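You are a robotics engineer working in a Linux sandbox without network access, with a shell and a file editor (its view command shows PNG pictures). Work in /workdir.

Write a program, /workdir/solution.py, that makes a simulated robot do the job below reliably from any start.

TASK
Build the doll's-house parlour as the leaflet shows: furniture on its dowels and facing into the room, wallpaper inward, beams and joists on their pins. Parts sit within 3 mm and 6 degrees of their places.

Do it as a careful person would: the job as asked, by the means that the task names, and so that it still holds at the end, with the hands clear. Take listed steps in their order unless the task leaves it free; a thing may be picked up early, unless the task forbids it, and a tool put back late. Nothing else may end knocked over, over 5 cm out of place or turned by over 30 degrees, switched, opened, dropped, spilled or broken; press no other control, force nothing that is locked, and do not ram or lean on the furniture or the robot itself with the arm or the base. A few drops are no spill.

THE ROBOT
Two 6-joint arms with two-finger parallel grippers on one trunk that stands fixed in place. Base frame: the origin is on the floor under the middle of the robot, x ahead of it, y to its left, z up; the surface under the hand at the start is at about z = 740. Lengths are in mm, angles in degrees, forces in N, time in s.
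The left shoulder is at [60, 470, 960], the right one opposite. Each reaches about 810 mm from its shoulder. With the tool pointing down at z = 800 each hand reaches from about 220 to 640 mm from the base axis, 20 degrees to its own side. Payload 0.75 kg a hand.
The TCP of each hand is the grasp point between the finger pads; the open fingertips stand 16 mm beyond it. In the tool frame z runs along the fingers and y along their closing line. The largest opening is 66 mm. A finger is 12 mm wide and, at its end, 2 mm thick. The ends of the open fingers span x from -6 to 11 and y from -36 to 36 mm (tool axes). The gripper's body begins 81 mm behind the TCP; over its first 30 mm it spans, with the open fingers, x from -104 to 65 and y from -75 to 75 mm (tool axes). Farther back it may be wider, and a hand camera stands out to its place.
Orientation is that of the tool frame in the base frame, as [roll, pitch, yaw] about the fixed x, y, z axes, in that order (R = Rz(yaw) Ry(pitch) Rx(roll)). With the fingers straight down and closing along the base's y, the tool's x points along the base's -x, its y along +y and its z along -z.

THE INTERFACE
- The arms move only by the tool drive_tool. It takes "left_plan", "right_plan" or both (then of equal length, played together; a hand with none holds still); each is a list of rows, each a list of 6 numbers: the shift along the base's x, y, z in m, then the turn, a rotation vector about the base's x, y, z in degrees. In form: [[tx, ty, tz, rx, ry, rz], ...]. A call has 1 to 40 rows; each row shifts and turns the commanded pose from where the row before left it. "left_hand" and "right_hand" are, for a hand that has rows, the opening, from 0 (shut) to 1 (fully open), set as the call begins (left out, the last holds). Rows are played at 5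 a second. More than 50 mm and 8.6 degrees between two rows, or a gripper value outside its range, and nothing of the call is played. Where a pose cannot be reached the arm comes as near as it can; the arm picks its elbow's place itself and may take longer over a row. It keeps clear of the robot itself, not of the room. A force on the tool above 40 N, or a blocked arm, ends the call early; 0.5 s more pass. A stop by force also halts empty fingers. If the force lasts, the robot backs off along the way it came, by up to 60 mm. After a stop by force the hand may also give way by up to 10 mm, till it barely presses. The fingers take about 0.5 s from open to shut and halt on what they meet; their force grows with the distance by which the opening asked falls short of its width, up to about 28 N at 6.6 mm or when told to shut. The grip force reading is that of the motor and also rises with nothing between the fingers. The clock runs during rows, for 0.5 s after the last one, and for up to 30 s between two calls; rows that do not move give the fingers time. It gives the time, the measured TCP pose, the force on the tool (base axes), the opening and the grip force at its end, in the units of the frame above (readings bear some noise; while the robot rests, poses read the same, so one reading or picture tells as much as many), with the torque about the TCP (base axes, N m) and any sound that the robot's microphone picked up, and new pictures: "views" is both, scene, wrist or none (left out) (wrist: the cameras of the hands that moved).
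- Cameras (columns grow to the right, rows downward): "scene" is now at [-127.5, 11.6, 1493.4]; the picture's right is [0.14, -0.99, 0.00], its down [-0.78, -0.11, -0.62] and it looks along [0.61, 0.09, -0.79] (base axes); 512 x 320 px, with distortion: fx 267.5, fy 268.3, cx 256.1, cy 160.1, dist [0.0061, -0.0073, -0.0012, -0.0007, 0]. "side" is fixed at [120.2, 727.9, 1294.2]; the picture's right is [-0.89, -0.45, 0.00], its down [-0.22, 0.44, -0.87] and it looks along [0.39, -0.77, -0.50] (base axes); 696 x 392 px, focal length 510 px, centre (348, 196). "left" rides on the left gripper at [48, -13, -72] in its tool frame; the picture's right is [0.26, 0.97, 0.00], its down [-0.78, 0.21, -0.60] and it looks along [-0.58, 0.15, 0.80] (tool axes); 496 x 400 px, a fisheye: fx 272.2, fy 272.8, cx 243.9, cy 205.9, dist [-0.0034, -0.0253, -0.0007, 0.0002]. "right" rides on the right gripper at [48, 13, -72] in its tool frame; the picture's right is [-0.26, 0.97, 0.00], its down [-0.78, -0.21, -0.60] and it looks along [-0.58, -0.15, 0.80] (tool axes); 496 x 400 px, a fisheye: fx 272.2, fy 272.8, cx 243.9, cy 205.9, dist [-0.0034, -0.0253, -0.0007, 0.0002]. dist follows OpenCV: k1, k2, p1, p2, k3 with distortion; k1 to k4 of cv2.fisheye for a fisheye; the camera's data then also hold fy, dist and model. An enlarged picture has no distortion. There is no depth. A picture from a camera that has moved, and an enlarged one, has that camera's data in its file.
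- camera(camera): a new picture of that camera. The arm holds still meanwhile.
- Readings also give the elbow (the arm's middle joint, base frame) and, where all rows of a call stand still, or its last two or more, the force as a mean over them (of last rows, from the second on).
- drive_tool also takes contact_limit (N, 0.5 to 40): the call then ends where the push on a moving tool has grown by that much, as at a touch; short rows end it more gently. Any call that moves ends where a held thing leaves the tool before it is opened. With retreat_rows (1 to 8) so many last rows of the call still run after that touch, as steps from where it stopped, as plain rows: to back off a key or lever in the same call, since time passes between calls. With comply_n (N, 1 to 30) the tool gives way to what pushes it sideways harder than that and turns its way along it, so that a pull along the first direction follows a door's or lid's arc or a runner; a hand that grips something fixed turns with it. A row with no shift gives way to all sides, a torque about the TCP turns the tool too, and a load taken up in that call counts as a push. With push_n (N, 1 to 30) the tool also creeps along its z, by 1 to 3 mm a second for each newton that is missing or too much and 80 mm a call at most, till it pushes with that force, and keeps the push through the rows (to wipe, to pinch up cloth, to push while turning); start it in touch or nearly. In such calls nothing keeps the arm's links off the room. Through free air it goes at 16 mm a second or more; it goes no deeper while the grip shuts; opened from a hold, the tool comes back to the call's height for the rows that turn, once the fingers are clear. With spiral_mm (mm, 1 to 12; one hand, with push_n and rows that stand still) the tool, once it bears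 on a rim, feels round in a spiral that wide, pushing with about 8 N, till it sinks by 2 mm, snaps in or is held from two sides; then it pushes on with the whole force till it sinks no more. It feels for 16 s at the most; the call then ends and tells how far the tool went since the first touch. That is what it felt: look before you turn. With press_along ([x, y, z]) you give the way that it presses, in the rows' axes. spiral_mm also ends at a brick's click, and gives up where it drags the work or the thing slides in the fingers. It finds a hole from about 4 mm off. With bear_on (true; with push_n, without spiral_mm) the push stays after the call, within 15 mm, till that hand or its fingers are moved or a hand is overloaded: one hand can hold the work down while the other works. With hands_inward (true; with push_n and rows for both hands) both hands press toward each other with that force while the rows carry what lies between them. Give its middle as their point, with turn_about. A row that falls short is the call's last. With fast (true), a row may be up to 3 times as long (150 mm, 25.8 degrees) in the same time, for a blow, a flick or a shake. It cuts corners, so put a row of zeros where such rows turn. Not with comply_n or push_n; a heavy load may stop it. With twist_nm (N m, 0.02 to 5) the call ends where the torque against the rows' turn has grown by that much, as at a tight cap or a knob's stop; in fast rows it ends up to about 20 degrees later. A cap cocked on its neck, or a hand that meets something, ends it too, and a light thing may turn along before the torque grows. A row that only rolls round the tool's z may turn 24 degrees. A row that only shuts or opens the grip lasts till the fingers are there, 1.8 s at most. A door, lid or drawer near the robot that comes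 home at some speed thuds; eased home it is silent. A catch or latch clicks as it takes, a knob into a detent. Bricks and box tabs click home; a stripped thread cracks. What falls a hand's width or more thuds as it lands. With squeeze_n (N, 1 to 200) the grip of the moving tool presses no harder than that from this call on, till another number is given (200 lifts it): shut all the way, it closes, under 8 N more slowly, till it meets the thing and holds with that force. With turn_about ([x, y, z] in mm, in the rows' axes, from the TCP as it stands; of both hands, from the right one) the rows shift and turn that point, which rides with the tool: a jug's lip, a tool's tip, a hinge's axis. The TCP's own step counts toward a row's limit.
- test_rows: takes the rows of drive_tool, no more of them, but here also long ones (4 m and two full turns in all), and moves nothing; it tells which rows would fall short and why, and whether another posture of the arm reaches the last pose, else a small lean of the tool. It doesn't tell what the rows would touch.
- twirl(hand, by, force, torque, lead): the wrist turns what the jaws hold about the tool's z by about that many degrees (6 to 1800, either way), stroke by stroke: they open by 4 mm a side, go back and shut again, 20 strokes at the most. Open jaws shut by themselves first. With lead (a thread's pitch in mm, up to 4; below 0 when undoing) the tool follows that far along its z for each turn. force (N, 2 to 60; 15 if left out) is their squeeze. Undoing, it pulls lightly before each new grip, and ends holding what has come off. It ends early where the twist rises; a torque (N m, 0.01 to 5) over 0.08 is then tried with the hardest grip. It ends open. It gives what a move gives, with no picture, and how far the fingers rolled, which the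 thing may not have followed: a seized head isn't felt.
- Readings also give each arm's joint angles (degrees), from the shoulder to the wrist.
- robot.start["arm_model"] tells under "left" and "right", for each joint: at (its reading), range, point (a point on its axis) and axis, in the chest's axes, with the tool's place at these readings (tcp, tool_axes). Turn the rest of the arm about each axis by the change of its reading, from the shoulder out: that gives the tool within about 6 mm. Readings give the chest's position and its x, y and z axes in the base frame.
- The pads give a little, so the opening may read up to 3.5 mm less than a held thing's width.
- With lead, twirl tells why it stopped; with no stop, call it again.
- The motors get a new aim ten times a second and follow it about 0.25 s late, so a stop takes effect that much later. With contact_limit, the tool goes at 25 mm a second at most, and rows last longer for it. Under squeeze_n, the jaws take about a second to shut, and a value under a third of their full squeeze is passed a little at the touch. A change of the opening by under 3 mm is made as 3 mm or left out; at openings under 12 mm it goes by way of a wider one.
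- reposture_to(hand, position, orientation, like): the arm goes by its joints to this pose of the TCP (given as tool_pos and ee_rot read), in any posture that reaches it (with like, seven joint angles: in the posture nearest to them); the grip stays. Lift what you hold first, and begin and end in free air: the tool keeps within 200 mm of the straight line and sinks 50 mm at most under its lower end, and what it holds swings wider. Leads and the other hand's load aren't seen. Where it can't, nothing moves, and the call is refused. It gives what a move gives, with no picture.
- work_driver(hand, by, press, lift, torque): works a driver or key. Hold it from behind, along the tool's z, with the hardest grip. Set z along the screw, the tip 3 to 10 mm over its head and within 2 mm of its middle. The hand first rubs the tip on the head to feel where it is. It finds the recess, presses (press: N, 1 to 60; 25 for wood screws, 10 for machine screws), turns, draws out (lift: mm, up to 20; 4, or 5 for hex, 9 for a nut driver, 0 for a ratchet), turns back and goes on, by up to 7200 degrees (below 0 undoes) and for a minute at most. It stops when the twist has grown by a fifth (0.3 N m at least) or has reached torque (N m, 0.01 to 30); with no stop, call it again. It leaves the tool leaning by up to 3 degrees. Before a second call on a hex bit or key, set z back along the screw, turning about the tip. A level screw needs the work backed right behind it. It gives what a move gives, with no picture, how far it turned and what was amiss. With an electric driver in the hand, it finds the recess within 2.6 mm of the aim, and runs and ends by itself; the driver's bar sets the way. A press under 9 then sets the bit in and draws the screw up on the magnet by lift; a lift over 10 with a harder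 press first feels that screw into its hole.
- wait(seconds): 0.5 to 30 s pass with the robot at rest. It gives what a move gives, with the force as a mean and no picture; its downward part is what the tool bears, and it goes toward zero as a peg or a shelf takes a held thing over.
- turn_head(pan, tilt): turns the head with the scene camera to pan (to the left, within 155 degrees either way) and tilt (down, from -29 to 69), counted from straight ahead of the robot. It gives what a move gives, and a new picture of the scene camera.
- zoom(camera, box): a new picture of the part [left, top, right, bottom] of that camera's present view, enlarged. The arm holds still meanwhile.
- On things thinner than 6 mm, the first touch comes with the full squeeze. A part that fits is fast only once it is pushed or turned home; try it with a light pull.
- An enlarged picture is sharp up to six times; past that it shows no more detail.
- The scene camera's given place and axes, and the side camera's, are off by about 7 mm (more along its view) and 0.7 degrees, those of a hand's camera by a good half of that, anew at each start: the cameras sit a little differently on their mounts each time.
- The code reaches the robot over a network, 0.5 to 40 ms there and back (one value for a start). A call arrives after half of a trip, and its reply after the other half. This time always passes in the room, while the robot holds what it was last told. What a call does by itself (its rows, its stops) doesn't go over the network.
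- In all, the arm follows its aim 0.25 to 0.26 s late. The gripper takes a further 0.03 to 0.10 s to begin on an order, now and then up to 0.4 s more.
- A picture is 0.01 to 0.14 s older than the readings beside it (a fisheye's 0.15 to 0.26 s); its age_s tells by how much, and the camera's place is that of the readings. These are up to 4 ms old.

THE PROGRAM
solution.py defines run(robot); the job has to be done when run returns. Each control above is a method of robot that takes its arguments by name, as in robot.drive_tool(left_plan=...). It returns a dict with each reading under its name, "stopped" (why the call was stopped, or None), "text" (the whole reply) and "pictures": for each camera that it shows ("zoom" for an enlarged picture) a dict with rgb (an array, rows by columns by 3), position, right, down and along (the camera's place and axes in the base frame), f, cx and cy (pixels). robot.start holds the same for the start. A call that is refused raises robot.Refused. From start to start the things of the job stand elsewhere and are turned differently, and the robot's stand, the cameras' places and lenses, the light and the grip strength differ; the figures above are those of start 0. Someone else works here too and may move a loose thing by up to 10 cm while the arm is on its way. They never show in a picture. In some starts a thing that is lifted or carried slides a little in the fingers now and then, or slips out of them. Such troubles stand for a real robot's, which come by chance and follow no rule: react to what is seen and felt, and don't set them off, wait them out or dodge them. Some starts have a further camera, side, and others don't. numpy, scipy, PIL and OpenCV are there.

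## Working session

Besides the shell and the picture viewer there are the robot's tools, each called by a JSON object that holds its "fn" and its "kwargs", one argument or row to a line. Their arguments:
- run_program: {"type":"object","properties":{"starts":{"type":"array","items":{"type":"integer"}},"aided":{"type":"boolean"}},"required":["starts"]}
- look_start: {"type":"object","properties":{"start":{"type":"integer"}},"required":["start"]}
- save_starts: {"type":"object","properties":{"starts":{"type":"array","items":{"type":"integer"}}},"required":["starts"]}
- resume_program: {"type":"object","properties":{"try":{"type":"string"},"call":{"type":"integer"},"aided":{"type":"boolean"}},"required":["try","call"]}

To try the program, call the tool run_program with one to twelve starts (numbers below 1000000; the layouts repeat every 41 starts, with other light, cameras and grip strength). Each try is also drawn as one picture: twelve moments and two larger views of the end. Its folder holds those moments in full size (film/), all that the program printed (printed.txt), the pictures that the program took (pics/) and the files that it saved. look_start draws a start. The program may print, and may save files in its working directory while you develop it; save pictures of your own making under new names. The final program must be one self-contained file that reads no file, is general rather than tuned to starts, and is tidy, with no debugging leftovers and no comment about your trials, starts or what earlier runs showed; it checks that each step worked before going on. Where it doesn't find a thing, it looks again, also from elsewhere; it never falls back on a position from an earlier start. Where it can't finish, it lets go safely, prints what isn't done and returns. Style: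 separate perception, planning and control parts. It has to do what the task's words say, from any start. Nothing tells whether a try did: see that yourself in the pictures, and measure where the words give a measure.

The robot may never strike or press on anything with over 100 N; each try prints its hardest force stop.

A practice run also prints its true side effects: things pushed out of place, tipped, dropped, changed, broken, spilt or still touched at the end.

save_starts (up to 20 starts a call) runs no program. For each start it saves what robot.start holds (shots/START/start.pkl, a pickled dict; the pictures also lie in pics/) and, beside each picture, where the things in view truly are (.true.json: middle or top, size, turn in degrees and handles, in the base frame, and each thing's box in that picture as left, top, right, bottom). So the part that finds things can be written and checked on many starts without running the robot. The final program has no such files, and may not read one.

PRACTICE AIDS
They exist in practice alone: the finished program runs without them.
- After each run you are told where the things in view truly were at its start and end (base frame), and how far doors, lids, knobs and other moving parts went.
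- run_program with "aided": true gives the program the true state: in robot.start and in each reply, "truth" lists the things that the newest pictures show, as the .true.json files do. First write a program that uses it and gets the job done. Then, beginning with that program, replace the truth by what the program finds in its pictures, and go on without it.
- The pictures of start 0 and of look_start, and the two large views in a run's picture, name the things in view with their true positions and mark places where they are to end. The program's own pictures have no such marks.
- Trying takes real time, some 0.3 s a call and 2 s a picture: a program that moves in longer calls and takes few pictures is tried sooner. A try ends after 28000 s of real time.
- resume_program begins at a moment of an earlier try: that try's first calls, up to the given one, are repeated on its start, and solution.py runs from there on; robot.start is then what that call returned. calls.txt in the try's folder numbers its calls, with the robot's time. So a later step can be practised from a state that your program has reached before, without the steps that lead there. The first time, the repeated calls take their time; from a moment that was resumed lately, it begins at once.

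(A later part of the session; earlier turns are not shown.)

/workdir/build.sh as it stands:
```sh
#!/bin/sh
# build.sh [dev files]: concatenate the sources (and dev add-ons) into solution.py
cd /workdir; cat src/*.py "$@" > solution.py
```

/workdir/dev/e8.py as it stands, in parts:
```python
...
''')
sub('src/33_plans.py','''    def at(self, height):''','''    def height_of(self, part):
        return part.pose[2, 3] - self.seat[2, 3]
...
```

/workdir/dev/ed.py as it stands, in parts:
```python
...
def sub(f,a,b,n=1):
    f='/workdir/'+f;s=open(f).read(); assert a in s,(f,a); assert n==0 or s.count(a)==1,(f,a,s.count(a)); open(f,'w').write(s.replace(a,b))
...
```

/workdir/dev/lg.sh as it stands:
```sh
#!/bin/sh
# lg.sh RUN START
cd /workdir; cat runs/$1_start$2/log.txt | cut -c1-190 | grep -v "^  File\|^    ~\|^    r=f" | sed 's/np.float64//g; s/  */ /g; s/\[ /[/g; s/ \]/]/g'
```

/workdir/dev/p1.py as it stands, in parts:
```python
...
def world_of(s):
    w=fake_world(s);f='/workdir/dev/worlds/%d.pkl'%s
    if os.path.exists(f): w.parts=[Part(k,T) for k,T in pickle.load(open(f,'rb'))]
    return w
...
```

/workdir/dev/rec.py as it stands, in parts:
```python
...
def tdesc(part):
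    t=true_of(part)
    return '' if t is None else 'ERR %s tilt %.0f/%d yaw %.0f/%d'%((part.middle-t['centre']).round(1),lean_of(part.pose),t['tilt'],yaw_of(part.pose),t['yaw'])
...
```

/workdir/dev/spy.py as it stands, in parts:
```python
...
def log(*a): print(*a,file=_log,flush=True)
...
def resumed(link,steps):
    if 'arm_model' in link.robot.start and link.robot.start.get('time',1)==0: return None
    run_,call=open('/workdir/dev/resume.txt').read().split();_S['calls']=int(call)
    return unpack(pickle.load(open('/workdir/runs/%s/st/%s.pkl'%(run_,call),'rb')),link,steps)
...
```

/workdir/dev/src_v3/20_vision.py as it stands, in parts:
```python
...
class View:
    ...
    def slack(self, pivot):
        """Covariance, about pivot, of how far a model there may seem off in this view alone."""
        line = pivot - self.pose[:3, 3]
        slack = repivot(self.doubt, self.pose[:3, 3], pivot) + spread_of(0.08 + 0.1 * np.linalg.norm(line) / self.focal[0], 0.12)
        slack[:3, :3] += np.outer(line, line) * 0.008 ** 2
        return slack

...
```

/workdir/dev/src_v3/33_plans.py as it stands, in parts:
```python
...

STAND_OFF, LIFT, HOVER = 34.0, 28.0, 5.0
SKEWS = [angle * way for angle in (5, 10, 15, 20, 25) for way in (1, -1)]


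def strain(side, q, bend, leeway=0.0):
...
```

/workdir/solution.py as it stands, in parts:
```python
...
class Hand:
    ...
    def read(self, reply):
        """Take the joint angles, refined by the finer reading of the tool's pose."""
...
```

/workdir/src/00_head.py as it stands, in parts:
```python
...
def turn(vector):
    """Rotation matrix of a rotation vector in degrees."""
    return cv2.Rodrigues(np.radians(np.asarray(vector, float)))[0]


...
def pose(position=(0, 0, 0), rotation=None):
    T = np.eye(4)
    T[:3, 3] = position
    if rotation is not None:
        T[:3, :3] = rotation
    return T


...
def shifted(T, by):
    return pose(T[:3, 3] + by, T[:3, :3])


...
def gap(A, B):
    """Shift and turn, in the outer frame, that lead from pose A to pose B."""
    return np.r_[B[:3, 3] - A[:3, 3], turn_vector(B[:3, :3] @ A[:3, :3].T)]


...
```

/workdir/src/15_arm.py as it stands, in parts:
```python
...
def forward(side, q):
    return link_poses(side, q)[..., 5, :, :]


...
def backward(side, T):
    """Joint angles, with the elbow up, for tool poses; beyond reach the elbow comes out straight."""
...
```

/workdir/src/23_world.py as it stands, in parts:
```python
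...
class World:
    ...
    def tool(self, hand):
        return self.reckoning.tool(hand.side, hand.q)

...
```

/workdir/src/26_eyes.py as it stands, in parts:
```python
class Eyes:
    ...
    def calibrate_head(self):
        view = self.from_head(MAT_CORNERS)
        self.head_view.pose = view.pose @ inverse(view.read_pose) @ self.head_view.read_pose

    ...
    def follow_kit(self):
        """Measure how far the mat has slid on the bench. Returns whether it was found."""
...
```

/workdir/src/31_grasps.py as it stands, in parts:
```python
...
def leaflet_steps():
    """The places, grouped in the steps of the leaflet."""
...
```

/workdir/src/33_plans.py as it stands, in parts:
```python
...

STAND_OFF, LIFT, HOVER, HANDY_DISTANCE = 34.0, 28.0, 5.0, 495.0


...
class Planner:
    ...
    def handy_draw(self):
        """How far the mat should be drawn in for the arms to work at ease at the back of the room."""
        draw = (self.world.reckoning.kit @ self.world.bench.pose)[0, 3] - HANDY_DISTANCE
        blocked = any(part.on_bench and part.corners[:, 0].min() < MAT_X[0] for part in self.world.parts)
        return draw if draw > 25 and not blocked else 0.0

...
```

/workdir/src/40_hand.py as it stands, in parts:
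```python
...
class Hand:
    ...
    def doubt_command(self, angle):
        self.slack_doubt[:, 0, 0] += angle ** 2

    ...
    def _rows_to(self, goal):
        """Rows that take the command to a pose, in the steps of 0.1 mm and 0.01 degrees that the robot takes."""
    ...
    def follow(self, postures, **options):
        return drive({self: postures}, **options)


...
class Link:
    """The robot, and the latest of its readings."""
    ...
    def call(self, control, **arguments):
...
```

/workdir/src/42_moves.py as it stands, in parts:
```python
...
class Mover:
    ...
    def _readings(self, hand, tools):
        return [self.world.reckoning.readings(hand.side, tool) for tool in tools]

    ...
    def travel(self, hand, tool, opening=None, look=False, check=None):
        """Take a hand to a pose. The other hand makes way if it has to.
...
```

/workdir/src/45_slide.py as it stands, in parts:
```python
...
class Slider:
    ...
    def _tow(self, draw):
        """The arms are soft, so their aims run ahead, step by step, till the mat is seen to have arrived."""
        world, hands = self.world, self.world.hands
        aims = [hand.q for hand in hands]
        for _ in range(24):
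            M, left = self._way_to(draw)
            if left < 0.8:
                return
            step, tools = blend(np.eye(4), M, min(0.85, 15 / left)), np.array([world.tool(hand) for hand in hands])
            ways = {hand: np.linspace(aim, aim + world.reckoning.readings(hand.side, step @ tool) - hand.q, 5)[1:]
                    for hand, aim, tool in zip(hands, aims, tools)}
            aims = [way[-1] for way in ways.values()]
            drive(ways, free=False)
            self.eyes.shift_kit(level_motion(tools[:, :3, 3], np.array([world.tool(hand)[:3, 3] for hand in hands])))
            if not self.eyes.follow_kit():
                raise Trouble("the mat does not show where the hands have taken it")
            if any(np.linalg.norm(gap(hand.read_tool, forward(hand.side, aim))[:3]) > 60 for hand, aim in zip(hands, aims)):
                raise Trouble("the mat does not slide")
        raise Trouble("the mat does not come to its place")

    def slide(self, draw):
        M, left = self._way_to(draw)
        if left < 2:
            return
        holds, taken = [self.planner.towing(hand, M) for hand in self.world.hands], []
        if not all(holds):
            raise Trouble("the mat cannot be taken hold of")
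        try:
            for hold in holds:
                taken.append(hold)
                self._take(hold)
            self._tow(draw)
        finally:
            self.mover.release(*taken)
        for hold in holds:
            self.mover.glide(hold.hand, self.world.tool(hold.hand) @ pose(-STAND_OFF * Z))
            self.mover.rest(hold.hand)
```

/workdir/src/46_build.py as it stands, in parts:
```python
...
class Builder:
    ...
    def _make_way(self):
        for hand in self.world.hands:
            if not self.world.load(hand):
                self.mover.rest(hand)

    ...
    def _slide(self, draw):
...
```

```bash
cd /workdir && dev/lg.sh 031 55 | grep "PART\|ORIGIN" | head -12; dev/lg.sh 031 50 | grep "PART\|ORIGIN" | head -12
cat > dev/x7.py <<'EOF'

def run(robot):
    steps=_S['steps']=leaflet_steps();B=_S['B']=resumed(Link(robot),steps);w=B.world
    B._make_way();B.eyes.calibrate_head()
    for k in range(2): B.eyes.follow_kit()
    def tr(): log('TRUE',[(p.name,tdesc(p)) for p in w.parts if p.name in('fireplace','long wall','beam')])
    tr()
    B._slide(B.planner.handy_draw());B.eyes.follow_kit();tr()
    B._slide(0);B.eyes.follow_kit();tr()
EOF
```

```text
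ORIGIN [560. 20. 750.]
PART fireplace c26 cpu 27 wall 94
PART dresser c86 cpu 44 wall 217
PART clock c136 cpu 60 wall 325
PART table c174 cpu 69 wall 400
PART armchair c209 cpu 78 wall 477
PART post c243 cpu 87 wall 544
PART post c281 cpu 100 wall 638
PART post c329 cpu 117 wall 771
PART post c364 cpu 134 wall 861
PART long wall c398 cpu 147 wall 949
PART long wall c503 cpu 201 wall 1338
ORIGIN [610. 20. 750.]
PART fireplace c26 cpu 43 wall 142
PART dresser c87 cpu 61 wall 273
PART clock c138 cpu 77 wall 390
PART table c171 cpu 86 wall 464
PART armchair c209 cpu 95 wall 559
PART post c246 cpu 102 wall 637
PART post c282 cpu 114 wall 730
PART post c330 cpu 129 wall 851
PART post c366 cpu 145 wall 956
PART post c397 cpu 155 wall 1029
PART long wall c452 cpu 175 wall 1174
```

```bash
cd /workdir && echo "031_start50 246" > dev/resume.txt && echo "610 20 750" > dev/origin.txt && ./build.sh dev/spy.py dev/state.py dev/rec.py dev/x7.py && python3 -c "import ast;ast.parse(open('solution.py').read())"
```

```text
(no output)
```

{"fn": "resume_program", "kwargs": {
  "try": "031_start50",
  "call": 246,
  "aided": true
}}

```text
start 50: the program ran to its end; ended at 657 s after 146 calls; force stops 3, the hardest at 42 N; side effects: rb board is still touched; picture: runs/032_start50/film.png
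truly, at the start (base frame, mm): model fireplace middle [447.0, -24.0, 776.0], turned 117.0 degrees; model dresser middle [566.0, -363.0, 789.0], turned 154.0 degrees; model longcase clock middle [518.0, -332.0, 792.0], turned -90.0 degrees; round model table middle [461.0, -95.0, 766.0], turned -173.0 degrees; model armchair middle [551.0, -412.0, 762.0], turned 169.0 degrees; slotted corner post middle [465.0, 370.0, 819.0], turned -90.0 degrees; slotted corner post middle [465.0, 318.0, 819.0], turned -90.0 degrees; slotted corner post middle [465.0, 266.0, 819.0], turned -90.0 degrees; slotted corner post middle [465.0, 214.0, 819.0], turned -90.0 degrees; long wall panel middle [706.0, 292.0, 804.0], turned -90.0 degrees; window wall panel middle [637.0, 292.0, 804.0], turned -90.0 degrees; door wall panel middle [563.0, 292.0, 804.0], turned -90.0 degrees; long ceiling beam middle [712.0, -255.0, 767.0], turned -90.0 degrees; pale ceiling joist middle [616.0, -256.0, 762.0], turned -90.0 degrees; long ceiling beam middle [664.0, -255.0, 767.0], turned -90.0 degrees; pale ceiling joist middle [573.0, -255.0, 762.0], turned -90.0 degrees
truly, at the end (base frame, mm): model fireplace middle [569.0, 19.0, 794.0], turned -90.0 degrees; model dresser middle [569.0, 80.0, 807.0], turned -90.0 degrees; model longcase clock middle [570.0, -44.0, 810.0], turned -91.0 degrees; round model table middle [499.0, 51.0, 784.0], turned -113.0 degrees; model armchair middle [503.0, -23.0, 790.0], turned -125.0 degrees; slotted corner post middle [372.0, 370.0, 818.0], turned -90.0 degrees; slotted corner post middle [372.0, 318.0, 818.0], turned -90.0 degrees; slotted corner post middle [372.0, 266.0, 818.0], turned -90.0 degrees; slotted corner post middle [372.0, 214.0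, 818.0], turned -90.0 degrees; long wall panel middle [615.0, 292.0, 804.0], turned -90.0 degrees; window wall panel middle [545.0, 292.0, 804.0], turned -90.0 degrees; door wall panel middle [469.0, 292.0, 803.0], turned -90.0 degrees; long ceiling beam middle [620.0, -254.0, 768.0], turned -89.0 degrees; pale ceiling joist middle [535.0, -259.0, 762.0], turned -86.0 degrees; long ceiling beam middle [572.0, -255.0, 767.0], turned -90.0 degrees; pale ceiling joist middle [480.0, -255.0, 762.0], turned -90.0 degrees
While sliding the mat: stopped in row 4 (left hand): the force on the tool passed its limit at 40 N (the readings are from after the stop); the commanded pose is now the measured one
While sliding the mat: stopped in row 3 (left hand): the force on the tool passed its limit at 42 N (the readings are from after the stop); the commanded pose is now the measured one
While sliding the mat: stopped in row 3 (left hand): the force on the tool passed its limit at 42 N (the readings are from after the stop); the commanded pose is now the measured one
```

```bash
cd /workdir && dev/lg.sh 032 50 | head -90
```

```text
 KIT True moved [0.03 -0.01 -0.] at [0.03 -0.01 -0.] F 0 0 c250
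 KIT True moved [0. 0.02 0.] at [0.03 0.01 -0.] F 0 0 c251
TRUE [('long wall', 'ERR [1.7 0.5 -0.3] tilt 1/2 yaw -90/-90'), ('beam', 'ERR [-0.1 0.1 0.3] tilt 0/0 yaw -90/-90'), ('beam', 'ERR [0.3 -0.1 0.1] tilt 0/0 yaw -90/-90'), ('fireplace', 
 KIT True moved [-0.01 -0.03 -0.] at [0.02 -0.02 -0.] F 0 0 c252
SLIDE MAT 114.14208199686448 c252
 travel l err [0.21 -0.67 0.6 0.19 -0. -0.24] q [-9. 33. 107. 45. 58. 49.] t 457 c253
 look l [-4.32 0.92 -2.76 0.08 0.43 -0.27] sd [0.34 0.29 0.26 0.13 0.13 0.09]
 glide l by [4.1 -13.1 -13.2] err [1.4 1.2 -0.1 0. -0.1 0.2] F [-0. 0. -0.] op 46.1
 glide l by [-1.8 -10.1 -10.8] err [-1. -0.8 1. -0.1 0.1 0.2] F [-1. 0. 1.] op 46.1
 glide l by [1. 0.8 -1.] err [-1.1 -0.2 -1.3 -0.1 0.3 0.] F [-0. -0. -1.] op 46.1
 glide l by [1.1 0.2 1.3] err [0.6 -0. -0.7 -0.1 0.1 0.2] F [1. 0. -2.] op 46.1
 open l 0 -> 32.0 grip 33.0 F [0. -0. -0.]
 open l 0 -> 32.0 grip 32.9 F [0. -1. -0.]
 took l w32 at[-145 365 15] tilt40 az-90 32.0 c259
 travel r err [-0.58 0.81 1.12 -0.22 -0.03 0.06] q [15. 53. 53. 2. 73. 17.] t 470 c260
 look r [1.45 -0.46 -0.86 -0.4 -0.25 0.12] sd [0.32 0.3 0.18 0.1 0.12 0.09]
 glide r by [-0.9 -0.3 -20.3] err [0.4 0.8 -1.1 0.1 -0.2 -0.] F [4. 0. -1.] op 21.8
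 look r [-0.13 -0.72 -0.32 -0.34 0.15 0.09] sd [0.48 0.24 0.15 0.09 0.13 0.09]
 glide r by [-0.2 -0. -12.5] err [0.1 -0.5 -1.8 0.1 -0.1 0.] F [2. 1. -0.] op 21.8
 glide r by [-0.1 0.5 1.8] err [1. 0.1 0.5 0.2 -0.2 -0.2] F [4. -0. -1.] op 21.8
 open r 0 -> 7.7 grip 32.9 F [-0. -0. 0.]
 open r 0 -> 7.7 grip 33.2 F [-0. 0. 0.]
 took r w8 at[-14 -330 12] tilt0 az0 7.7 c265
 KIT True moved [0.62 -0.31 -0.] at [-12.13 -0.93 -0.05] F 0 0 c267
 KIT True moved [0.14 0.04 -0.01] at [-25.98 -1.04 -0.04] F 0 0 c269
 KIT True moved [0.18 0.13 -0.03] at [-40.74 -1.09 -0.07] F 0 0 c271
 KIT True moved [0.12 -0.21 -0.02] at [-55.85 -1.15 -0.11] F 0 0 c273
 KIT True moved [0.34 -0.1 -0.01] at [-70.14 -0.87 -0.04] F 0 0 c275
 KIT True moved [0.26 0.02 -0.03] at [-84.61 -0.79 -0.04] F 0 0 c277
 KIT True moved [-0.38 0.08 0.] at [-100.45 -0.29 -0.04] F 0 0 c279
 KIT True moved [0.3 -0.08 -0.04] at [-111.53 0.23 0.] F 0 0 c281
 KIT True moved [-0.25 -0. -0.] at [-113.09 0.3 0.01] F 0 0 c283
 KIT True moved [0.11 -0.11 -0.03] at [-115.32 0.38 0.06] F 0 0 c285
 KIT True moved [-0.15 -0.05 0.01] at [-115.63 0.41 0.06] F 0 0 c287
 KIT True moved [-0.07 0.05 0.01] at [-115.65 0.45 0.06] F 0 0 c289
 KIT True moved [-0.13 0.02 0.] at [-115.55 0.42 0.06] F 0 0 c291
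 KIT True moved [-0.12 -0.04 0.] at [-115.62 0.37 0.05] F 0 0 c293
 KIT True moved [0.06 0.04 0.01] at [-115.49 0.37 0.05] F 0 0 c295
 KIT True moved [-0.28 0.02 0.03] at [-115.45 0.39 0.04] F 0 0 c297
 KIT True moved [-0.22 -0.06 -0.02] at [-115.31 0.29 0.02] F 0 0 c299
 KIT True moved [0.02 0.07 0.] at [-115.08 0.25 0.] F 0 0 c301
 KIT True moved [0.11 -0.06 0.01] at [-114.2 -0.05 -0.09] F 0 0 c303
 open l 39.0 -> 39.0 grip 0.2 F [-1. -1. -0.]
 open r 14.8 -> 14.7 grip 0.1 F [1. 0. 0.]
 glide l by [0.5 21.9 26.] err [-0.6 0.4 -1.3 0.1 -0. 0.] F [-1. 0. 0.] op 39.0
 glide r by [0.2 -0.2 34.] err [-0.9 -0.7 -0.3 0.1 0.1 0.] F [-1. -0. -1.] op 14.7
SLID c310
 KIT True moved [0.01 -0.01 0.01] at [-114.19 -0.05 -0.08] F 0 0 c311
TRUE [('long wall', 'ERR [-1.2 0.3 -0.3] tilt 1/5 yaw -90/-90'), ('beam', 'ERR [-1.6 -0. 0.3] tilt 0/0 yaw -90/-90'), ('beam', 'ERR [-2.3 -1.3 -0.9] tilt 0/0 yaw -90/-89'), ('fireplace', 
 KIT True moved [-0. -0.01 -0.] at [-114.19 -0.06 -0.08] F 0 0 c312
SLIDE MAT 0 c312
 travel l err [0.7 0.74 0.73 0.15 0.19 0.44] q [-13. 21. 132. 51. 50. 35.] t 538 c313
 glide l by [-1.7 -14.2 -16.9] err [-0.6 0.3 -1.2 0.1 0.2 0.] F [1. 0. -1.] op 45.8
 glide l by [0.4 -9.1 -9.9] err [-0.9 -0.2 -0.2 -0. 0.2 0.1] F [-0. -0. 0.] op 45.8
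 open l 0 -> 32.0 grip 32.8 F [-1. -1. -0.]
 open l 0 -> 32.0 grip 33.4 F [0. -0. -0.]
 took l w32 at[-145 365 15] tilt40 az-90 32.0 c317
 travel r err [0.06 -0.77 0.67 -0.06 -0.31 0.06] q [19. 33. 94. 3. 54. 21.] t 548 c318
 glide r by [-0. 1. -20.8] err [-0.8 -1.2 -0.2 -0. 0.1 -0.1] F [-0. 0. -0.] op 21.8
 glide r by [0.5 1.1 -14.] err [0.2 -0.5 -0. -0.1 0. -0.1] F [-2. -1. 0.] op 21.8
 open r 0 -> 7.7 grip 32.8 F [-2. 0. 0.]
 open r 0 -> 7.7 grip 32.5 F [-1. -1. -1.]
 took r w8 at[-14 -330 12] tilt0 az0 7.7 c322
 KIT True moved [-0.61 0.06 0.01] at [-104.72 -0.04 -0.08] F 0 0 c324
 KIT True moved [-0.3 -0.25 0.01] at [-93.77 -0.16 0.03] F 0 0 c326
 KIT True moved [-2.45 -0.23 -0.17] at [-93.6 -0.17 -0.] F 0 0 c328
 TEXT ['stops so far: 1, the hardest at 40 N', 'stopped in row 4 (left hand): the force on the tool passed its limit at 40 N (the readings are from after the stop); the commanded pose is n
 TEXT ['stops so far: 1, the hardest at 40 N']
 TEXT ['stops so far: 1, the hardest at 40 N']
 open l 39.6 -> 39.7 grip 0.1 F [0. 0. 2.]
 TEXT ['stops so far: 1, the hardest at 40 N']
 open r 14.8 -> 14.7 grip 0.0 F [3. 1. 2.]
PRINT While sliding the mat: stopped in row 4 (left hand): the force on the tool passed its limit at 40 N (the readings are from after the stop); the commanded pose is now the measured one
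 KIT True moved [0.07 0.04 -0.] at [-93.53 -0.13 -0.] F 0 0 c333
RECOVER c333
 TEXT ['stops so far: 1, the hardest at 40 N']
 open l 49.7 -> 49.6 grip 0.1 F [0. -0. 1.]
 TEXT ['stops so far: 1, the hardest at 40 N']
 TEXT ['stops so far: 1, the hardest at 40 N']
 open r 24.7 -> 25.0 grip 0.0 F [0. 0. 1.]
 TEXT ['stops so far: 1, the hardest at 40 N']
 GONE [('joist', array([6., -276., 12.]))]
 rec1 joist GONE ERR [-12.6 1.7 0.1] tilt 0/0 yaw -90/-86
 GONE [('joist', array([6., -276., 12.]))]
 rec2 joist GONE ERR [-12.6 1.7 0.1] tilt 0/0 yaw -90/-86
 fit#1 joist free d [2.2 -1.5 0.2 -0.1 -0.5 -0.4] ('sh 0.95 b214', [64]) at [17.8 -278.2 8.] lean 0.5 yaw -86.4 ERR [-0.8 -0.3 0.4] tilt 1/0 yaw -86/-86
SLIDE MAT 0 c346
 TEXT ['stops so far: 1, the hardest at 40 N']
 travel l err [2.25 0.37 0.39 0.35 0.11 0.27] q [-12. 23. 128. 50. 51. 37.] t 586 c347
 TEXT ['stops so far: 1, the hardest at 40 N']
```

View /workdir/runs/032_start50/film.png

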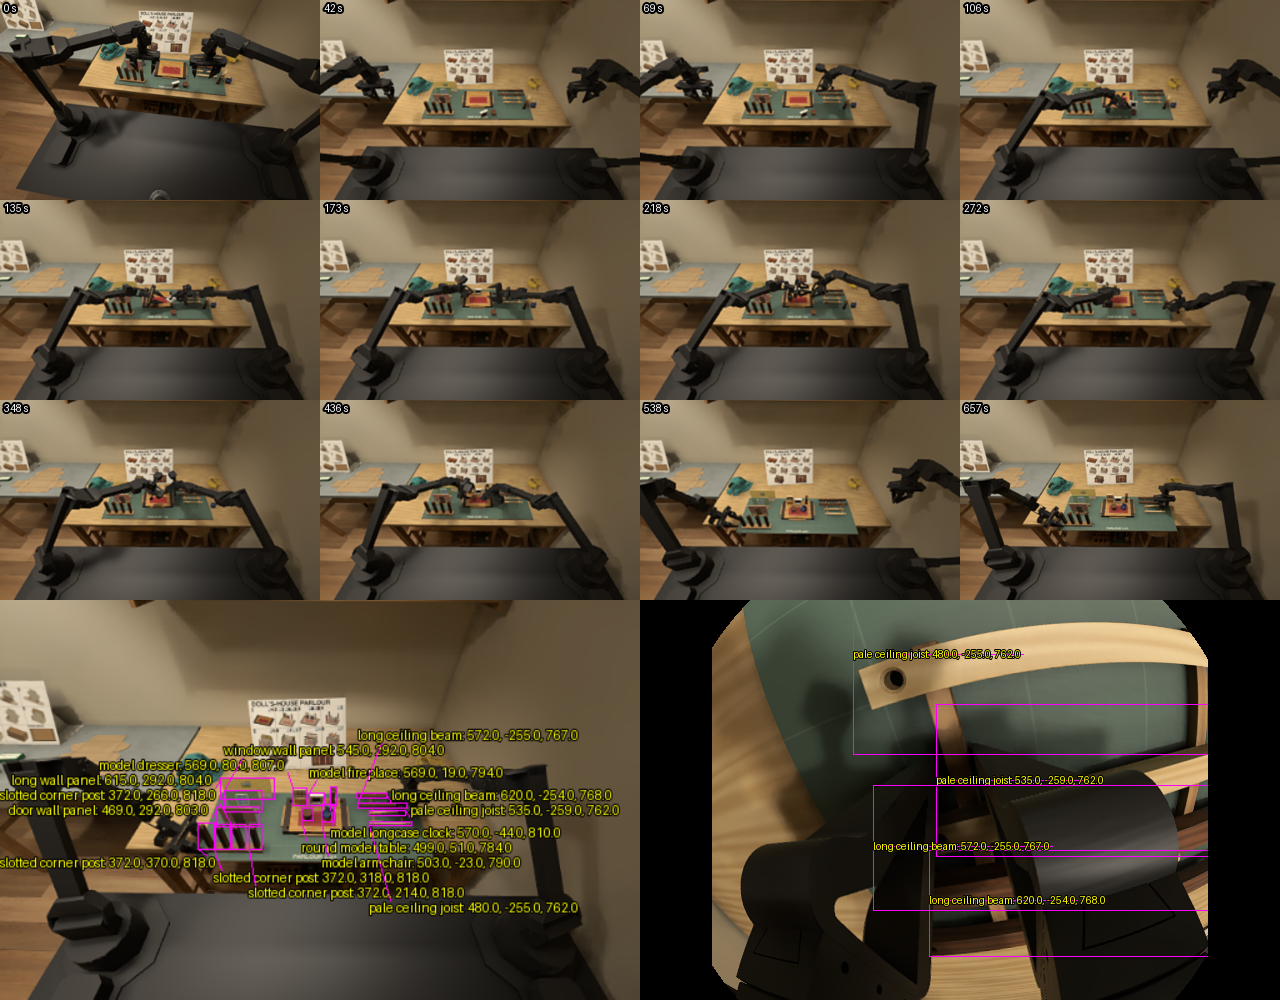

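```bash
cd /workdir && cat > /tmp/e3.py <<'EOF'
import sys; sys.path.insert(0,'/workdir/dev')
from ed import *
sub('src/33_plans.py','''STAND_OFF, LIFT, HOVER, HANDY_DISTANCE = 34.0, 28.0, 5.0, 495.0
''','''STAND_OFF, LIFT, HOVER = 34.0, 28.0, 5.0
# Where the arms reach the back of the room at ease, and how far the mat can come before it catches on the bench's edge.
HANDY_DISTANCE, LONGEST_DRAW = 495.0, 84.0
''')
sub('src/33_plans.py','return draw if draw > 25 and','return min(draw, LONGEST_DRAW) if draw > 25 and')
sub('src/45_slide.py','if left < 0.8:','if left < 1.5:')
sub('src/45_slide.py','if left < 2:','if left < 3:')
sub('src/45_slide.py','min(0.85, 15 / left)','min(0.8, 15 / left)')
EOF
python3 /tmp/e3.py; ./build.sh; cat dev/p1.py; cd dev; OMP_NUM_THREADS=1 timeout 550 python3 p1.py 9 7 wall beam joist post
```

```text
from lib import *
def world_of(s):
    w=fake_world(s);f='/workdir/dev/worlds/%d.pkl'%s
    if os.path.exists(f): w.parts=[Part(k,T) for k,T in pickle.load(open(f,'rb'))]
    return w
def hd(h,P): return gdesc(h,P)
if __name__=='__main__':
  only=[a for a in sys.argv[1:] if not a.isdigit()]
  for s in [int(a) for a in sys.argv[1:] if a.isdigit()]:
    w=world_of(s);pl=Planner(w);print('start',s,origin(s)[:2,3],flush=True)
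    for step in leaflet_steps():
        for place in step:
            if place.kind=='post' and not any(p.place for p in w.parts if p.name=='post'):
                M=pose(-pl.handy_draw()*X)
                if M[0,3]: print(' tow',M[0,3],[(lambda h:h and gdesc(h))(pl.towing(h,M)) for h in w.hands]);w.shift_kit(M)
            t=time.time();cands=[p for p in w.parts if p.name==place.kind and not p.place][:2];p=cands[0]
            for leg in range(3):
                if only and not any(o in place.kind for o in only): break
                opts=[(pl.plan(p,place),p) for p in cands];ok=[o for o in opts if o[0]]
                if not ok:
                    print(' ',place.kind,'FAIL',[np.isfinite(pl.picking(h,p)).sum() for h in w.hands],[np.isfinite(pl._finishing(h,p,place)).sum() for h in w.hands],flush=True);break
                P,p=min(ok,key=lambda o:o[0].cost);ch=P.holds;at=p.pose;cands=[p]
                p.hold=ch[-1];L=pl.landing(p,P.place);p.hold=None
                if P.cost>7 or only or leg: print(' %-11s %.1f'%(place.kind,P.cost),hd(ch[0],at),'|',len(ch),'|',gdesc(ch[-1],L.seat),'e%d'%L.early,'' if P.place is place else 'PARK %s lean %d'%(L.seat[:2,3].round(),lean_of(L.seat)),'%.0fs'%(time.time()-t),flush=True)
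                if P.place is place: break
                p.pose=L.seat
            p.pose=place.pose;p.place=place;place.part=p
start 9 [610.  20.]
 tow -84.0 ['l w32 at[-145  365   15] tilt40 az-90', 'r w8 at[ -14 -330   12] tilt0 az0']
 post        2.7 l w18 at[ 0  0 33] tilt30 az90 | 1 | l w18 at[ 0  0 33] tilt30 az-90 e0  2s
 post        5.7 l w18 at[ 0  0 25] tilt60 az90 | 2 | r w18 at[ 0  0 85] tilt60 az90 e0  2s
 post        1.0 l w18 at[ 0  0 48] tilt20 az90 | 1 | l w18 at[ 0  0 48] tilt20 az-90 e0  2s
 post        2.2 l w18 at[ 0  0 48] tilt40 az-90 | 1 | l w18 at[ 0  0 48] tilt40 az-90 e0  1s
 long wall   10.3 l w4 at[-39   0  99] tilt70 az-90 | 1 | l w4 at[-39   0  99] tilt70 az-90 e40  2s
 window wall 4.1 l w4 at[36  0 90] tilt30 az-90 | 1 | l w4 at[36  0 90] tilt30 az0 e0  2s
 door wall   6.7 l w4 at[-40   0  47] tilt70 az-90 | 2 | r w4 at[ 0  0 99] tilt30 az-0 e0  2s
 beam        11.5 r w18 at[-18   0   8] tilt0 az90 | 2 | l w18 at[25  0  1] tilt60 az-90 e0  6s
 beam        6.9 r w18 at[10  0  8] tilt30 az90 | 1 | r w18 at[10  0  8] tilt30 az90 e0  1s
 joist       11.0 r w13 at[71  0  8] tilt0 az-90 | 2 | l w13 at[8 0 1] tilt50 az0 e0  7s
 joist       8.0 r w13 at[13  0  8] tilt30 az90 | 1 | r w13 at[13  0  8] tilt30 az-0 e0  2s
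start 7 [610. -30.]
 tow -84.0 ['l w32 at[-145  365   15] tilt40 az-90', 'r w8 at[ -14 -330   12] tilt0 az0']
 post        3.2 l w18 at[  0   0 100] tilt50 az2 | 1 | l w18 at[  0   0 100] tilt50 az0 e0  2s
 post        5.7 l w18 at[ 0  0 85] tilt50 az2 | 2 | r w18 at[ 0  0 25] tilt60 az90 e0  2s
 post        1.0 l w18 at[ 0  0 48] tilt20 az90 | 1 | l w18 at[ 0  0 48] tilt20 az-90 e0  2s
 post        3.8 l w18 at[ 0  0 77] tilt60 az93 | 1 | l w18 at[ 0  0 77] tilt60 az-90 e0  1s
 long wall   12.4 l w4 at[-71   0  97] tilt70 az-90 | 1 | l w4 at[-71   0  97] tilt70 az-90 e40  1s
 window wall 4.8 l w4 at[32  0 99] tilt40 az-92 | 1 | l w4 at[32  0 99] tilt40 az0 e0  1s
 door wall   6.7 l w4 at[-40   0  47] tilt70 az-90 | 2 | r w4 at[ 0  0 99] tilt20 az-0 e0  2s
 beam        10.7 r w18 at[40  0  8] tilt50 az90 | 1 | r w18 at[40  0  8] tilt50 az90 e0  3s
 beam        6.7 r w18 at[-3  0  8] tilt20 az89 | 1 | r w18 at[-3  0  8] tilt20 az90 e0  1s
 joist       9.1 r w13 at[ 8  0 12] tilt40 az89 | 1 | r w13 at[ 8  0 12] tilt40 az-0 e0  5s
 joist       7.1 r w13 at[-8  0  8] tilt30 az89 | 1 | r w13 at[-8  0  8] tilt30 az-0 e0  2s
```

```bash
cd /workdir && sed -i 's/HANDY_DISTANCE, LONGEST_DRAW = 495.0, 84.0/HANDY_DISTANCE, LONGEST_DRAW = 495.0, 86.0/' src/33_plans.py && echo "031_start49 551" > dev/resume.txt && echo "460 20 750" > dev/origin.txt && sed -i 's/        if B is None: B=_S\[.B.\]=set_up(robot);B.prepare()/&\n        elif not B.world.bench.pose[:3,3].any(): B.eyes.calibrate_head()/' dev/x6.py && cat dev/x6.py && ./build.sh dev/spy.py dev/state.py dev/rec.py dev/x6.py
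```

```text
def run(robot):
    steps=_S['steps']=leaflet_steps();B=None
    try:
        B=_S['B']=resumed(Link(robot),steps)
        if B is None: B=_S['B']=set_up(robot);B.prepare()
        elif not B.world.bench.pose[:3,3].any(): B.eyes.calibrate_head()
        B.build(steps)
    except Trouble as t: print('Stopped:',t)
    except Exception: log(traceback.format_exc());print('CRASH',traceback.format_exc()[-150:])
    if B: dump();B.withdraw()
    print([p.kind for s in steps for p in s if not p.part],'c%d cpu %.0f wall %.0f'%(_S['calls'],time.process_time(),time.time()-_T0))
```

{"fn": "resume_program", "kwargs": {
  "try": "031_start49",
  "call": 551,
  "aided": true
}}

```text
start 49: the program ran to its end; ended at 1520 s after 281 calls; force stops 0; side effects: none; picture: runs/033_start49/film.png
truly, at the start (base frame, mm): model fireplace middle [309.0, -52.0, 776.0], turned -136.0 degrees; model dresser middle [304.0, -440.0, 763.0], turned -88.0 degrees; model longcase clock middle [368.0, -332.0, 792.0], turned -90.0 degrees; round model table middle [283.0, -196.0, 766.0], turned 46.0 degrees; model armchair middle [369.0, -410.0, 762.0], turned 131.0 degrees; slotted corner post middle [315.0, 370.0, 819.0], turned -90.0 degrees; slotted corner post middle [315.0, 318.0, 819.0], turned -90.0 degrees; slotted corner post middle [315.0, 266.0, 819.0], turned -90.0 degrees; slotted corner post middle [315.0, 214.0, 819.0], turned -90.0 degrees; long wall panel middle [556.0, 292.0, 804.0], turned -90.0 degrees; window wall panel middle [487.0, 292.0, 804.0], turned -90.0 degrees; door wall panel middle [413.0, 292.0, 804.0], turned -90.0 degrees; long ceiling beam middle [562.0, -255.0, 767.0], turned -90.0 degrees; pale ceiling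 joist middle [466.0, -256.0, 762.0], turned -90.0 degrees; long ceiling beam middle [514.0, -255.0, 767.0], turned -90.0 degrees; pale ceiling joist middle [424.0, -255.0, 762.0], turned -90.0 degrees
truly, at the end (base frame, mm): model fireplace middle [512.0, 21.0, 794.0], turned -89.0 degrees; model dresser middle [512.0, 82.0, 807.0], turned -89.0 degrees; model longcase clock middle [513.0, -42.0, 810.0], turned -90.0 degrees; round model table middle [442.0, 53.0, 784.0], turned 158.0 degrees; model armchair middle [446.0, -21.0, 790.0], turned -125.0 degrees; slotted corner post middle [394.0, 120.0, 823.0], turned -90.0 degrees; slotted corner post middle [396.0, -80.0, 823.0], turned 91.0 degrees; slotted corner post middle [526.0, -79.0, 823.0], turned 90.0 degrees; slotted corner post middle [524.0, 121.0, 823.0], turned 91.0 degrees; long wall panel middle [525.0, 20.0, 822.0], turned -90.0 degrees; window wall panel middle [460.0, 121.0, 822.0], turned 0.0 degrees; door wall panel middle [461.0, -79.0, 822.0], turned -180.0 degrees; long ceiling beam middle [395.0, 21.0, 887.0], turned -90.0 degrees; pale ceiling joist middle [461.0, -15.0, 892.0], turned 180.0 degrees; long ceiling beam middle [525.0, 21.0, 888.0], turned -89.0 degrees; pale ceiling joist middle [460.0, 57.0, 892.0], turned -180.0 degrees
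[] c832 cpu 91 wall 1500
```

```bash
cd /workdir; dev/lg.sh 033 49 | grep "PART\|centre\|ENGAGE\|LOWER\|PRINT\|KIT\|CIRCLE\|FITTED\|SLIDE" | cut -c1-130
```

```text
 KIT True moved [-0.22 0.02 -0.] at [-0.22 0.02 -0.] F 0 0 c553
 KIT True moved [0.21 -0.07 -0.] at [-0.01 -0.05 -0.] F 0 0 c561
SLIDE MAT 0.0 c561
 KIT True moved [-0. 0.01 0.] at [-0.01 -0.05 -0.] F 0 0 c562
PART door wall c565 cpu 2 wall 914
 centre 5 err [1.02 -3.72 -0.38 -0.3 0.01 -0.07]
 ENGAGE door wall True [-2.64 -0.28 104.09 -0.43 0.49 0.16] e0 c612
 LOWER door wall True [0.56 1.01 -0.67 -0.08 -0.06 0.51] c627
 FITTED door wall [0.53 0.92 -1.12] lean 0.3 t 1180 c632
 KIT True moved [-0.04 -0.07 -0.01] at [-0.05 -0.11 -0.01] F 0 0 c633
PART beam c635 cpu 20 wall 1066
 centre 5 err [0.08 0.7 4.53 0.06 -0.4 0.15]
 ENGAGE beam True [1.03 -0.02 3.97 0.04 0.18 -0.21] e0 c665
 CIRCLE (0.8, 3) from [1.95 1.78 1.] to [1.62 0.55 -0.42]
 CIRCLE (0.8, 3) from [1.97 2.28 1.] to [-0.29 -1.09 -4.75]
 LOWER beam True [1.04 1.07 -0.81 0.19 0.09 0.33] c679
 FITTED beam [0.71 0.7 -0.72] lean 0.3 t 1271 c684
 KIT True moved [0.03 0.09 0.01] at [-0.01 -0.02 -0.] F 0 0 c685
PART beam c687 cpu 45 wall 1208
 centre 5 err [-0.68 -1.61 1.67 -0.11 0.02 0.09]
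 ENGAGE beam True [-0.36 -0.57 6.07 -0.02 -0.01 -0.] e0 c720
 LOWER beam True [1.13 0.82 4.76 0.52 -0.39 0.15] c725
 FITTED beam [-0.18 -0.39 0.07] lean 0.1 t 1342 c730
 KIT True moved [0.03 -0.07 0.] at [0.01 -0.09 -0.] F 0 0 c731
PART joist c733 cpu 57 wall 1299
 centre 5 err [0.51 1.74 8.71 0.42 -0.46 -0.41]
 CIRCLE (0.8, 3) from [1.1 -0.13 -0.7] to [1.1 -0.95 -6.26]
 ENGAGE joist True [1.1 -0.95 1.14 -0.33 0.24 0.03] e0 c767
 LOWER joist True [0.87 0.21 0.11 0.62 -0.05 0.31] c771
 FITTED joist [-0.1 0.36 -0.23] lean 0.0 t 1425 c776
 KIT True moved [-0.03 0.04 -0.01] at [-0.01 -0.05 -0.01] F 0 0 c777
PART joist c779 cpu 79 wall 1407
 centre 5 err [-1.37 1.97 1.43 -0.04 -0.04 0.25]
 ENGAGE joist True [-0.33 -1.11 3.64 -0.29 0.35 -0.6] e0 c813
 LOWER joist True [0.75 0.27 0.34 0.24 0.01 -0.21] c817
 FITTED joist [0.4 0.07 0.51] lean 0.4 t 1499 c822
 KIT True moved [-0.02 -0. -0.] at [-0.03 -0.06 -0.01] F 0 0 c823
 KIT True moved [0.03 0.03 0.01] at [0. -0.03 0.] F 0 0 c829
SLIDE MAT 0 c829
 KIT True moved [0.01 -0.01 -0.] at [0.01 -0.04 0.] F 0 0 c830
 KIT True moved [-0. -0. -0.] at [0.01 -0.04 0.] F 0 0 c832
SLIDE MAT 0 c832
PRINT [] c832 cpu 91 wall 1500
```

```bash
cd /workdir && cat > dev/x7.py <<'EOF'

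def run(robot):
    steps=_S['steps']=leaflet_steps();B=_S['B']=resumed(Link(robot),steps);w=B.world;m=B.mover
    B._make_way()
    h=w.hands[1]
    T=pose((0,-100,270),turn(30*Z)@turn(-35*Y)@np.diag([-1.,1,-1]))
    m.travel(h,T)
    goal,above=m._readings(h,[T,shifted(T,6*Z)])
    log('dq',above-goal)
    for doubt,rows,settle,run_up in((0,2,2,.3),(.2,2,2,.3),(.1,5,3,.3),(.1,5,3,.6)):
        start=goal+np.copysign(np.maximum(np.abs(above-goal),run_up),above-goal)
        log('doubt',doubt,'rows',rows,settle,run_up)
        for k in range(7):
            h.follow([start],free=False);a=h.q-start
            h.doubt_command(doubt);h.follow(np.linspace(start,goal,rows+1)[1:],settle=settle)
            log(' up',a,'down',h.q-goal,gap(T,w.tool(h))[:3],'fr',h.slack[:,1])
EOF
./build.sh dev/spy.py dev/state.py dev/x7.py
```

```text
(no output)
```

{"fn": "resume_program", "kwargs": {
  "try": "031_start49",
  "call": 551
}}

```text
start 49: the program ran to its end; ended at 1153 s after 59 calls; force stops 0; side effects: none; picture: runs/034_start49/film.png
truly, at the start (base frame, mm): model fireplace middle [309.0, -52.0, 776.0], turned -136.0 degrees; model dresser middle [304.0, -440.0, 763.0], turned -88.0 degrees; model longcase clock middle [368.0, -332.0, 792.0], turned -90.0 degrees; round model table middle [283.0, -196.0, 766.0], turned 46.0 degrees; model armchair middle [369.0, -410.0, 762.0], turned 131.0 degrees; slotted corner post middle [315.0, 370.0, 819.0], turned -90.0 degrees; slotted corner post middle [315.0, 318.0, 819.0], turned -90.0 degrees; slotted corner post middle [315.0, 266.0, 819.0], turned -90.0 degrees; slotted corner post middle [315.0, 214.0, 819.0], turned -90.0 degrees; long wall panel middle [556.0, 292.0, 804.0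], turned -90.0 degrees; window wall panel middle [487.0, 292.0, 804.0], turned -90.0 degrees; door wall panel middle [413.0, 292.0, 804.0], turned -90.0 degrees; long ceiling beam middle [562.0, -255.0, 767.0], turned -90.0 degrees; pale ceiling joist middle [466.0, -256.0, 762.0], turned -90.0 degrees; long ceiling beam middle [514.0, -255.0, 767.0], turned -90.0 degrees; pale ceiling joist middle [424.0, -255.0, 762.0], turned -90.0 degrees
truly, at the end (base frame, mm): model fireplace middle [512.0, 21.0, 794.0], turned -89.0 degrees; model dresser middle [512.0, 82.0, 807.0], turned -90.0 degrees; model longcase clock middle [513.0, -43.0, 810.0], turned -90.0 degrees; round model table middle [442.0, 52.0, 784.0], turned 158.0 degrees; model armchair middle [446.0, -21.0, 790.0], turned -125.0 degrees; slotted corner post middle [394.0, 120.0, 823.0], turned -90.0 degrees; slotted corner post middle [396.0, -80.0, 823.0], turned 91.0 degrees; slotted corner post middle [526.0, -79.0, 823.0], turned 92.0 degrees; slotted corner post middle [524.0, 121.0, 823.0], turned 91.0 degrees; long wall panel middle [524.0, 20.0, 822.0], turned -90.0 degrees; window wall panel middle [460.0, 120.0, 822.0], turned 0.0 degrees; door wall panel middle [412.0, 292.0, 804.0], turned -90.0 degrees; long ceiling beam middle [562.0, -255.0, 767.0], turned -90.0 degrees; pale ceiling joist middle [466.0, -256.0, 762.0], turned -90.0 degrees; long ceiling beam middle [514.0, -255.0, 767.0], turned -90.0 degrees; pale ceiling joist middle [424.0, -255.0, 762.0], turned -90.0 degrees
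```

```bash
cd /workdir; cat runs/034_start49/log.txt
```

```text
  travel r err [-3.4  -1.29 -0.86 -0.43  0.2   0.21] q [ 47.  19.  79. -12.  51.  24.] t 1060 c554
dq [ 0.   -0.15 -0.92  0.2   1.04 -0.31]
doubt 0 rows 2 2 0.3
 up [-0.12  0.27 -0.18  0.37  0.01 -0.18] down [ 0.15  0.46 -0.08 -0.13 -0.21  0.54] [ 0.07  1.96 -3.47] fr [-0.12  0.05  0.16  0.07 -0.04  0.01]
 up [-0.   -0.06  0.27 -0.05 -0.62  0.11] down [ 0.07  0.37 -0.2   0.28 -0.16 -0.3 ] [ 0.    2.15 -2.06] fr [-0.11  0.03  0.19  0.07 -0.05  0.02]
 up [-0.09  0.31 -0.4  -0.15  0.09  0.03] down [-0.18  0.01  0.44  0.04 -0.32 -0.08] [ 0.58 -1.57 -2.63] fr [-0.12  0.03  0.14  0.07 -0.06  0.03]
 up [-0.24 -0.03 -0.41  0.23 -0.02 -0.06] down [ 0.05  0.32 -0.72  0.04 -0.08 -0.01] [1.67 2.75 2.09] fr [-0.12  0.02  0.2   0.08 -0.07  0.03]
 up [-0.26  0.28 -0.89  0.18  0.28 -0.48] down [ 0.04 -0.03  0.08 -0.25  0.14  0.31] [-0.21 -0.74 -0.35] fr [-0.12  0.02  0.19  0.07 -0.06  0.02]
 up [-0.16  0.26 -0.71  0.26 -0.19 -0.27] down [-0.28  0.21 -0.1   0.22 -0.42 -0.3 ] [ 2.53 -0.13 -0.73] fr [-0.12  0.01  0.2   0.07 -0.07  0.02]
 up [-0.31 -0.13  0.34  0.34 -0.44 -0.3 ] down [-0.01 -0.12  0.04  0.16  0.09 -0.18] [-0.6  -0.21  0.68] fr [-0.12  0.01  0.2   0.08 -0.07  0.03]
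doubt 0.2 rows 2 2 0.3
 up [-0.09  0.2  -0.47  0.23 -0.14 -0.11] down [ 0.06  0.06 -0.05  0.16  0.31 -0.14] [-1.07  0.11 -0.86] fr [-0.12  0.01  0.2   0.08 -0.07  0.03]
 up [-0.19  0.09 -0.55 -0.03 -0.16  0.  ] down [ 0.05  0.08 -0.26 -0.22 -0.18  0.05] [1.03 1.21 1.49] fr [-0.12  0.01  0.2   0.08 -0.07  0.03]
 up [-0.23 -0.11  0.09  0.07 -0.03  0.03] down [ 0.06 -0.17  0.51 -0.04 -0.11  0.42] [-1.51 -0.85 -1.75] fr [-0.12  0.01  0.2   0.08 -0.07  0.03]
 up [ 0.04  0.14 -0.7   0.15 -0.21 -0.19] down [ 0.13  0.06 -0.38  0.06  0.06 -0.2 ] [-0.14  1.89  1.99] fr [-0.12  0.01  0.2   0.08 -0.07  0.03]
 up [-0.2  -0.06  0.03 -0.21 -0.09  0.01] down [-0.06 -0.1   0.15  0.04 -0.06 -0.01] [-0.01 -0.65  0.05] fr [-0.12  0.01  0.2   0.08 -0.07  0.03]
 up [-0.08 -0.03 -0.02 -0.07 -0.22 -0.08] down [-0.05 -0.23  0.36 -0.01  0.    0.24] [-0.7  -1.47 -0.32] fr [-0.12  0.01  0.2   0.08 -0.07  0.03]
 up [-0.1  -0.14  0.25  0.14 -0.34 -0.37] down [-0.03  0.06 -0.22  0.12 -0.09 -0.37] [0.7  0.81 1.1 ] fr [-0.12  0.01  0.2   0.08 -0.07  0.03]
doubt 0.1 rows 5 3 0.3
 up [-0.07  0.04 -0.14 -0.35 -0.04  0.15] down [ 0.01  0.32 -0.24 -0.05 -0.1   0.01] [ 1.01  1.06 -1.24] fr [-0.12  0.01  0.2   0.08 -0.07  0.03]
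 up [ 0.09 -0.16  0.19 -0.34 -0.    0.42] down [ 0.   -0.13  0.1  -0.12  0.49  0.11] [-0.9  -1.79 -0.28] fr [-0.12  0.01  0.2   0.08 -0.07  0.03]
 up [-0.26  0.14 -0.26  0.14 -0.38 -0.24] down [-0.2  -0.07  0.06  0.27 -0.16 -0.16] [ 0.93 -0.8   0.47] fr [-0.12  0.01  0.2   0.08 -0.07  0.03]
 up [-0.02  0.22 -0.53  0.07 -0.15 -0.21] down [ 0.22  0.31 -0.17 -0.15 -0.39  0.19] [ 0.05  2.95 -1.04] fr [-0.12  0.01  0.2   0.08 -0.07  0.03]
 up [-0.1  -0.01  0.18 -0.25 -0.35  0.13] down [-0.03 -0.11  0.37 -0.06 -0.09  0.01] [-0.5  -1.16 -1.33] fr [-0.12  0.01  0.2   0.08 -0.07  0.03]
 up [-0.05 -0.13 -0.37  0.25  0.38 -0.11] down [-0.08 -0.05  0.11  0.09  0.15 -0.17] [-0.17 -1.14 -0.64] fr [-0.12  0.01  0.2   0.08 -0.07  0.03]
 up [-0.07 -0.16 -0.29 -0.14  0.21  0.05] down [ 0.12 -0.03 -0.27  0.04 -0.01  0.12] [-0.26  1.6   2.19] fr [-0.12  0.01  0.2   0.08 -0.07  0.03]
doubt 0.1 rows 5 3 0.6
 up [-0.03  0.   -0.02 -0.22 -0.07  0.11] down [-0.04  0.27 -0.12 -0.02  0.53  0.03] [-0.04 -1.13 -2.79] fr [-0.12  0.01  0.2   0.08 -0.07  0.03]
 up [ 0.03 -0.13 -0.33 -0.28  0.06 -0.01] down [-0.12 -0.13 -0.14 -0.06 -0.2  -0.08] [ 1.46 -0.2   2.62] fr [-0.12  0.01  0.2   0.08 -0.07  0.03]
 up [ 0.05 -0.03 -0.12 -0.11 -0.03  0.01] down [ 0.07  0.11 -0.12  0.26  0.05  0.11] [-0.68  1.24 -0.45] fr [-0.12  0.01  0.2   0.08 -0.07  0.03]
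 up [-0.25  0.18 -0.53 -0.04 -0.13 -0.36] down [ 0.04 -0.03 -0.01 -0.14 -0.29 -0.1 ] [0.45 0.76 0.91] fr [-0.12  0.01  0.2   0.08 -0.07  0.03]
 up [-0.03 -0.38  0.4  -0.27 -0.19  0.13] down [ 0.1   0.05 -0.18  0.04  0.06 -0.  ] [-0.38  1.15  0.67] fr [-0.12  0.01  0.2   0.08 -0.07  0.03]
 up [-0.16  0.03 -0.23 -0.2   0.05  0.03] down [-0.19 -0.29  0.45 -0.14  0.03 -0.18] [ 0.23 -3.06 -0.25] fr [-0.12  0.01  0.2   0.08 -0.07  0.03]
 up [ 0.12  0.07 -0.42 -0.12  0.04  0.25] down [ 0.04  0.04  0.28  0.03 -0.18  0.11] [-0.69  0.07 -2.04] fr [-0.12  0.01  0.2   0.08 -0.07  0.03]
```

```bash
cd /workdir && cat > dev/x7.py <<'EOF'

def run(robot):
    steps=_S['steps']=leaflet_steps();B=_S['B']=resumed(Link(robot),steps);w=B.world;m=B.mover
    B._make_way()
    h=w.hands[1]
    T=pose((0,-100,270),turn(30*Z)@turn(-35*Y)@np.diag([-1.,1,-1]))
    m.travel(h,T)
    q0=h.q.copy();C=h.command.copy();qc=backward(h.side,C)
    def go(offs):
        rows=[r for o in offs for r in h._rows_to(forward(h.side,qc+o))]
        h.link.call('drive_tool',right_plan=rows);return h.q-q0
    s=np.ones(6)
    for name,up,down in (('jump',[s*1.2]*2,[-s*.6]*2),('ramp',[s*1.2]*2,list(np.linspace(s*1.2,-s*.6,12))),('ramp+hold',[s*1.2]*2,list(np.linspace(s*1.2,-s*.6,12))+[-s*.6]*10)):
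        log(name)
        for k in range(6):
            a=go(up);b=go(down);log(' ',a,b)
    log('holding at the edge')
    for k in range(6): log(' ',go([-s*.6]))
    log('creep by 0.05')
    for k in range(14): log(' %.2f'%(-.6-.05*k),go([-s*(.6+.05*k)])+.6+.05*k)
    log('wait')
    for k in range(3): h.link.call('wait',seconds=2);log(' ',h.q-q0+.6+.05*13)
EOF
./build.sh dev/spy.py dev/state.py dev/x7.py
```

```text
(no output)
```

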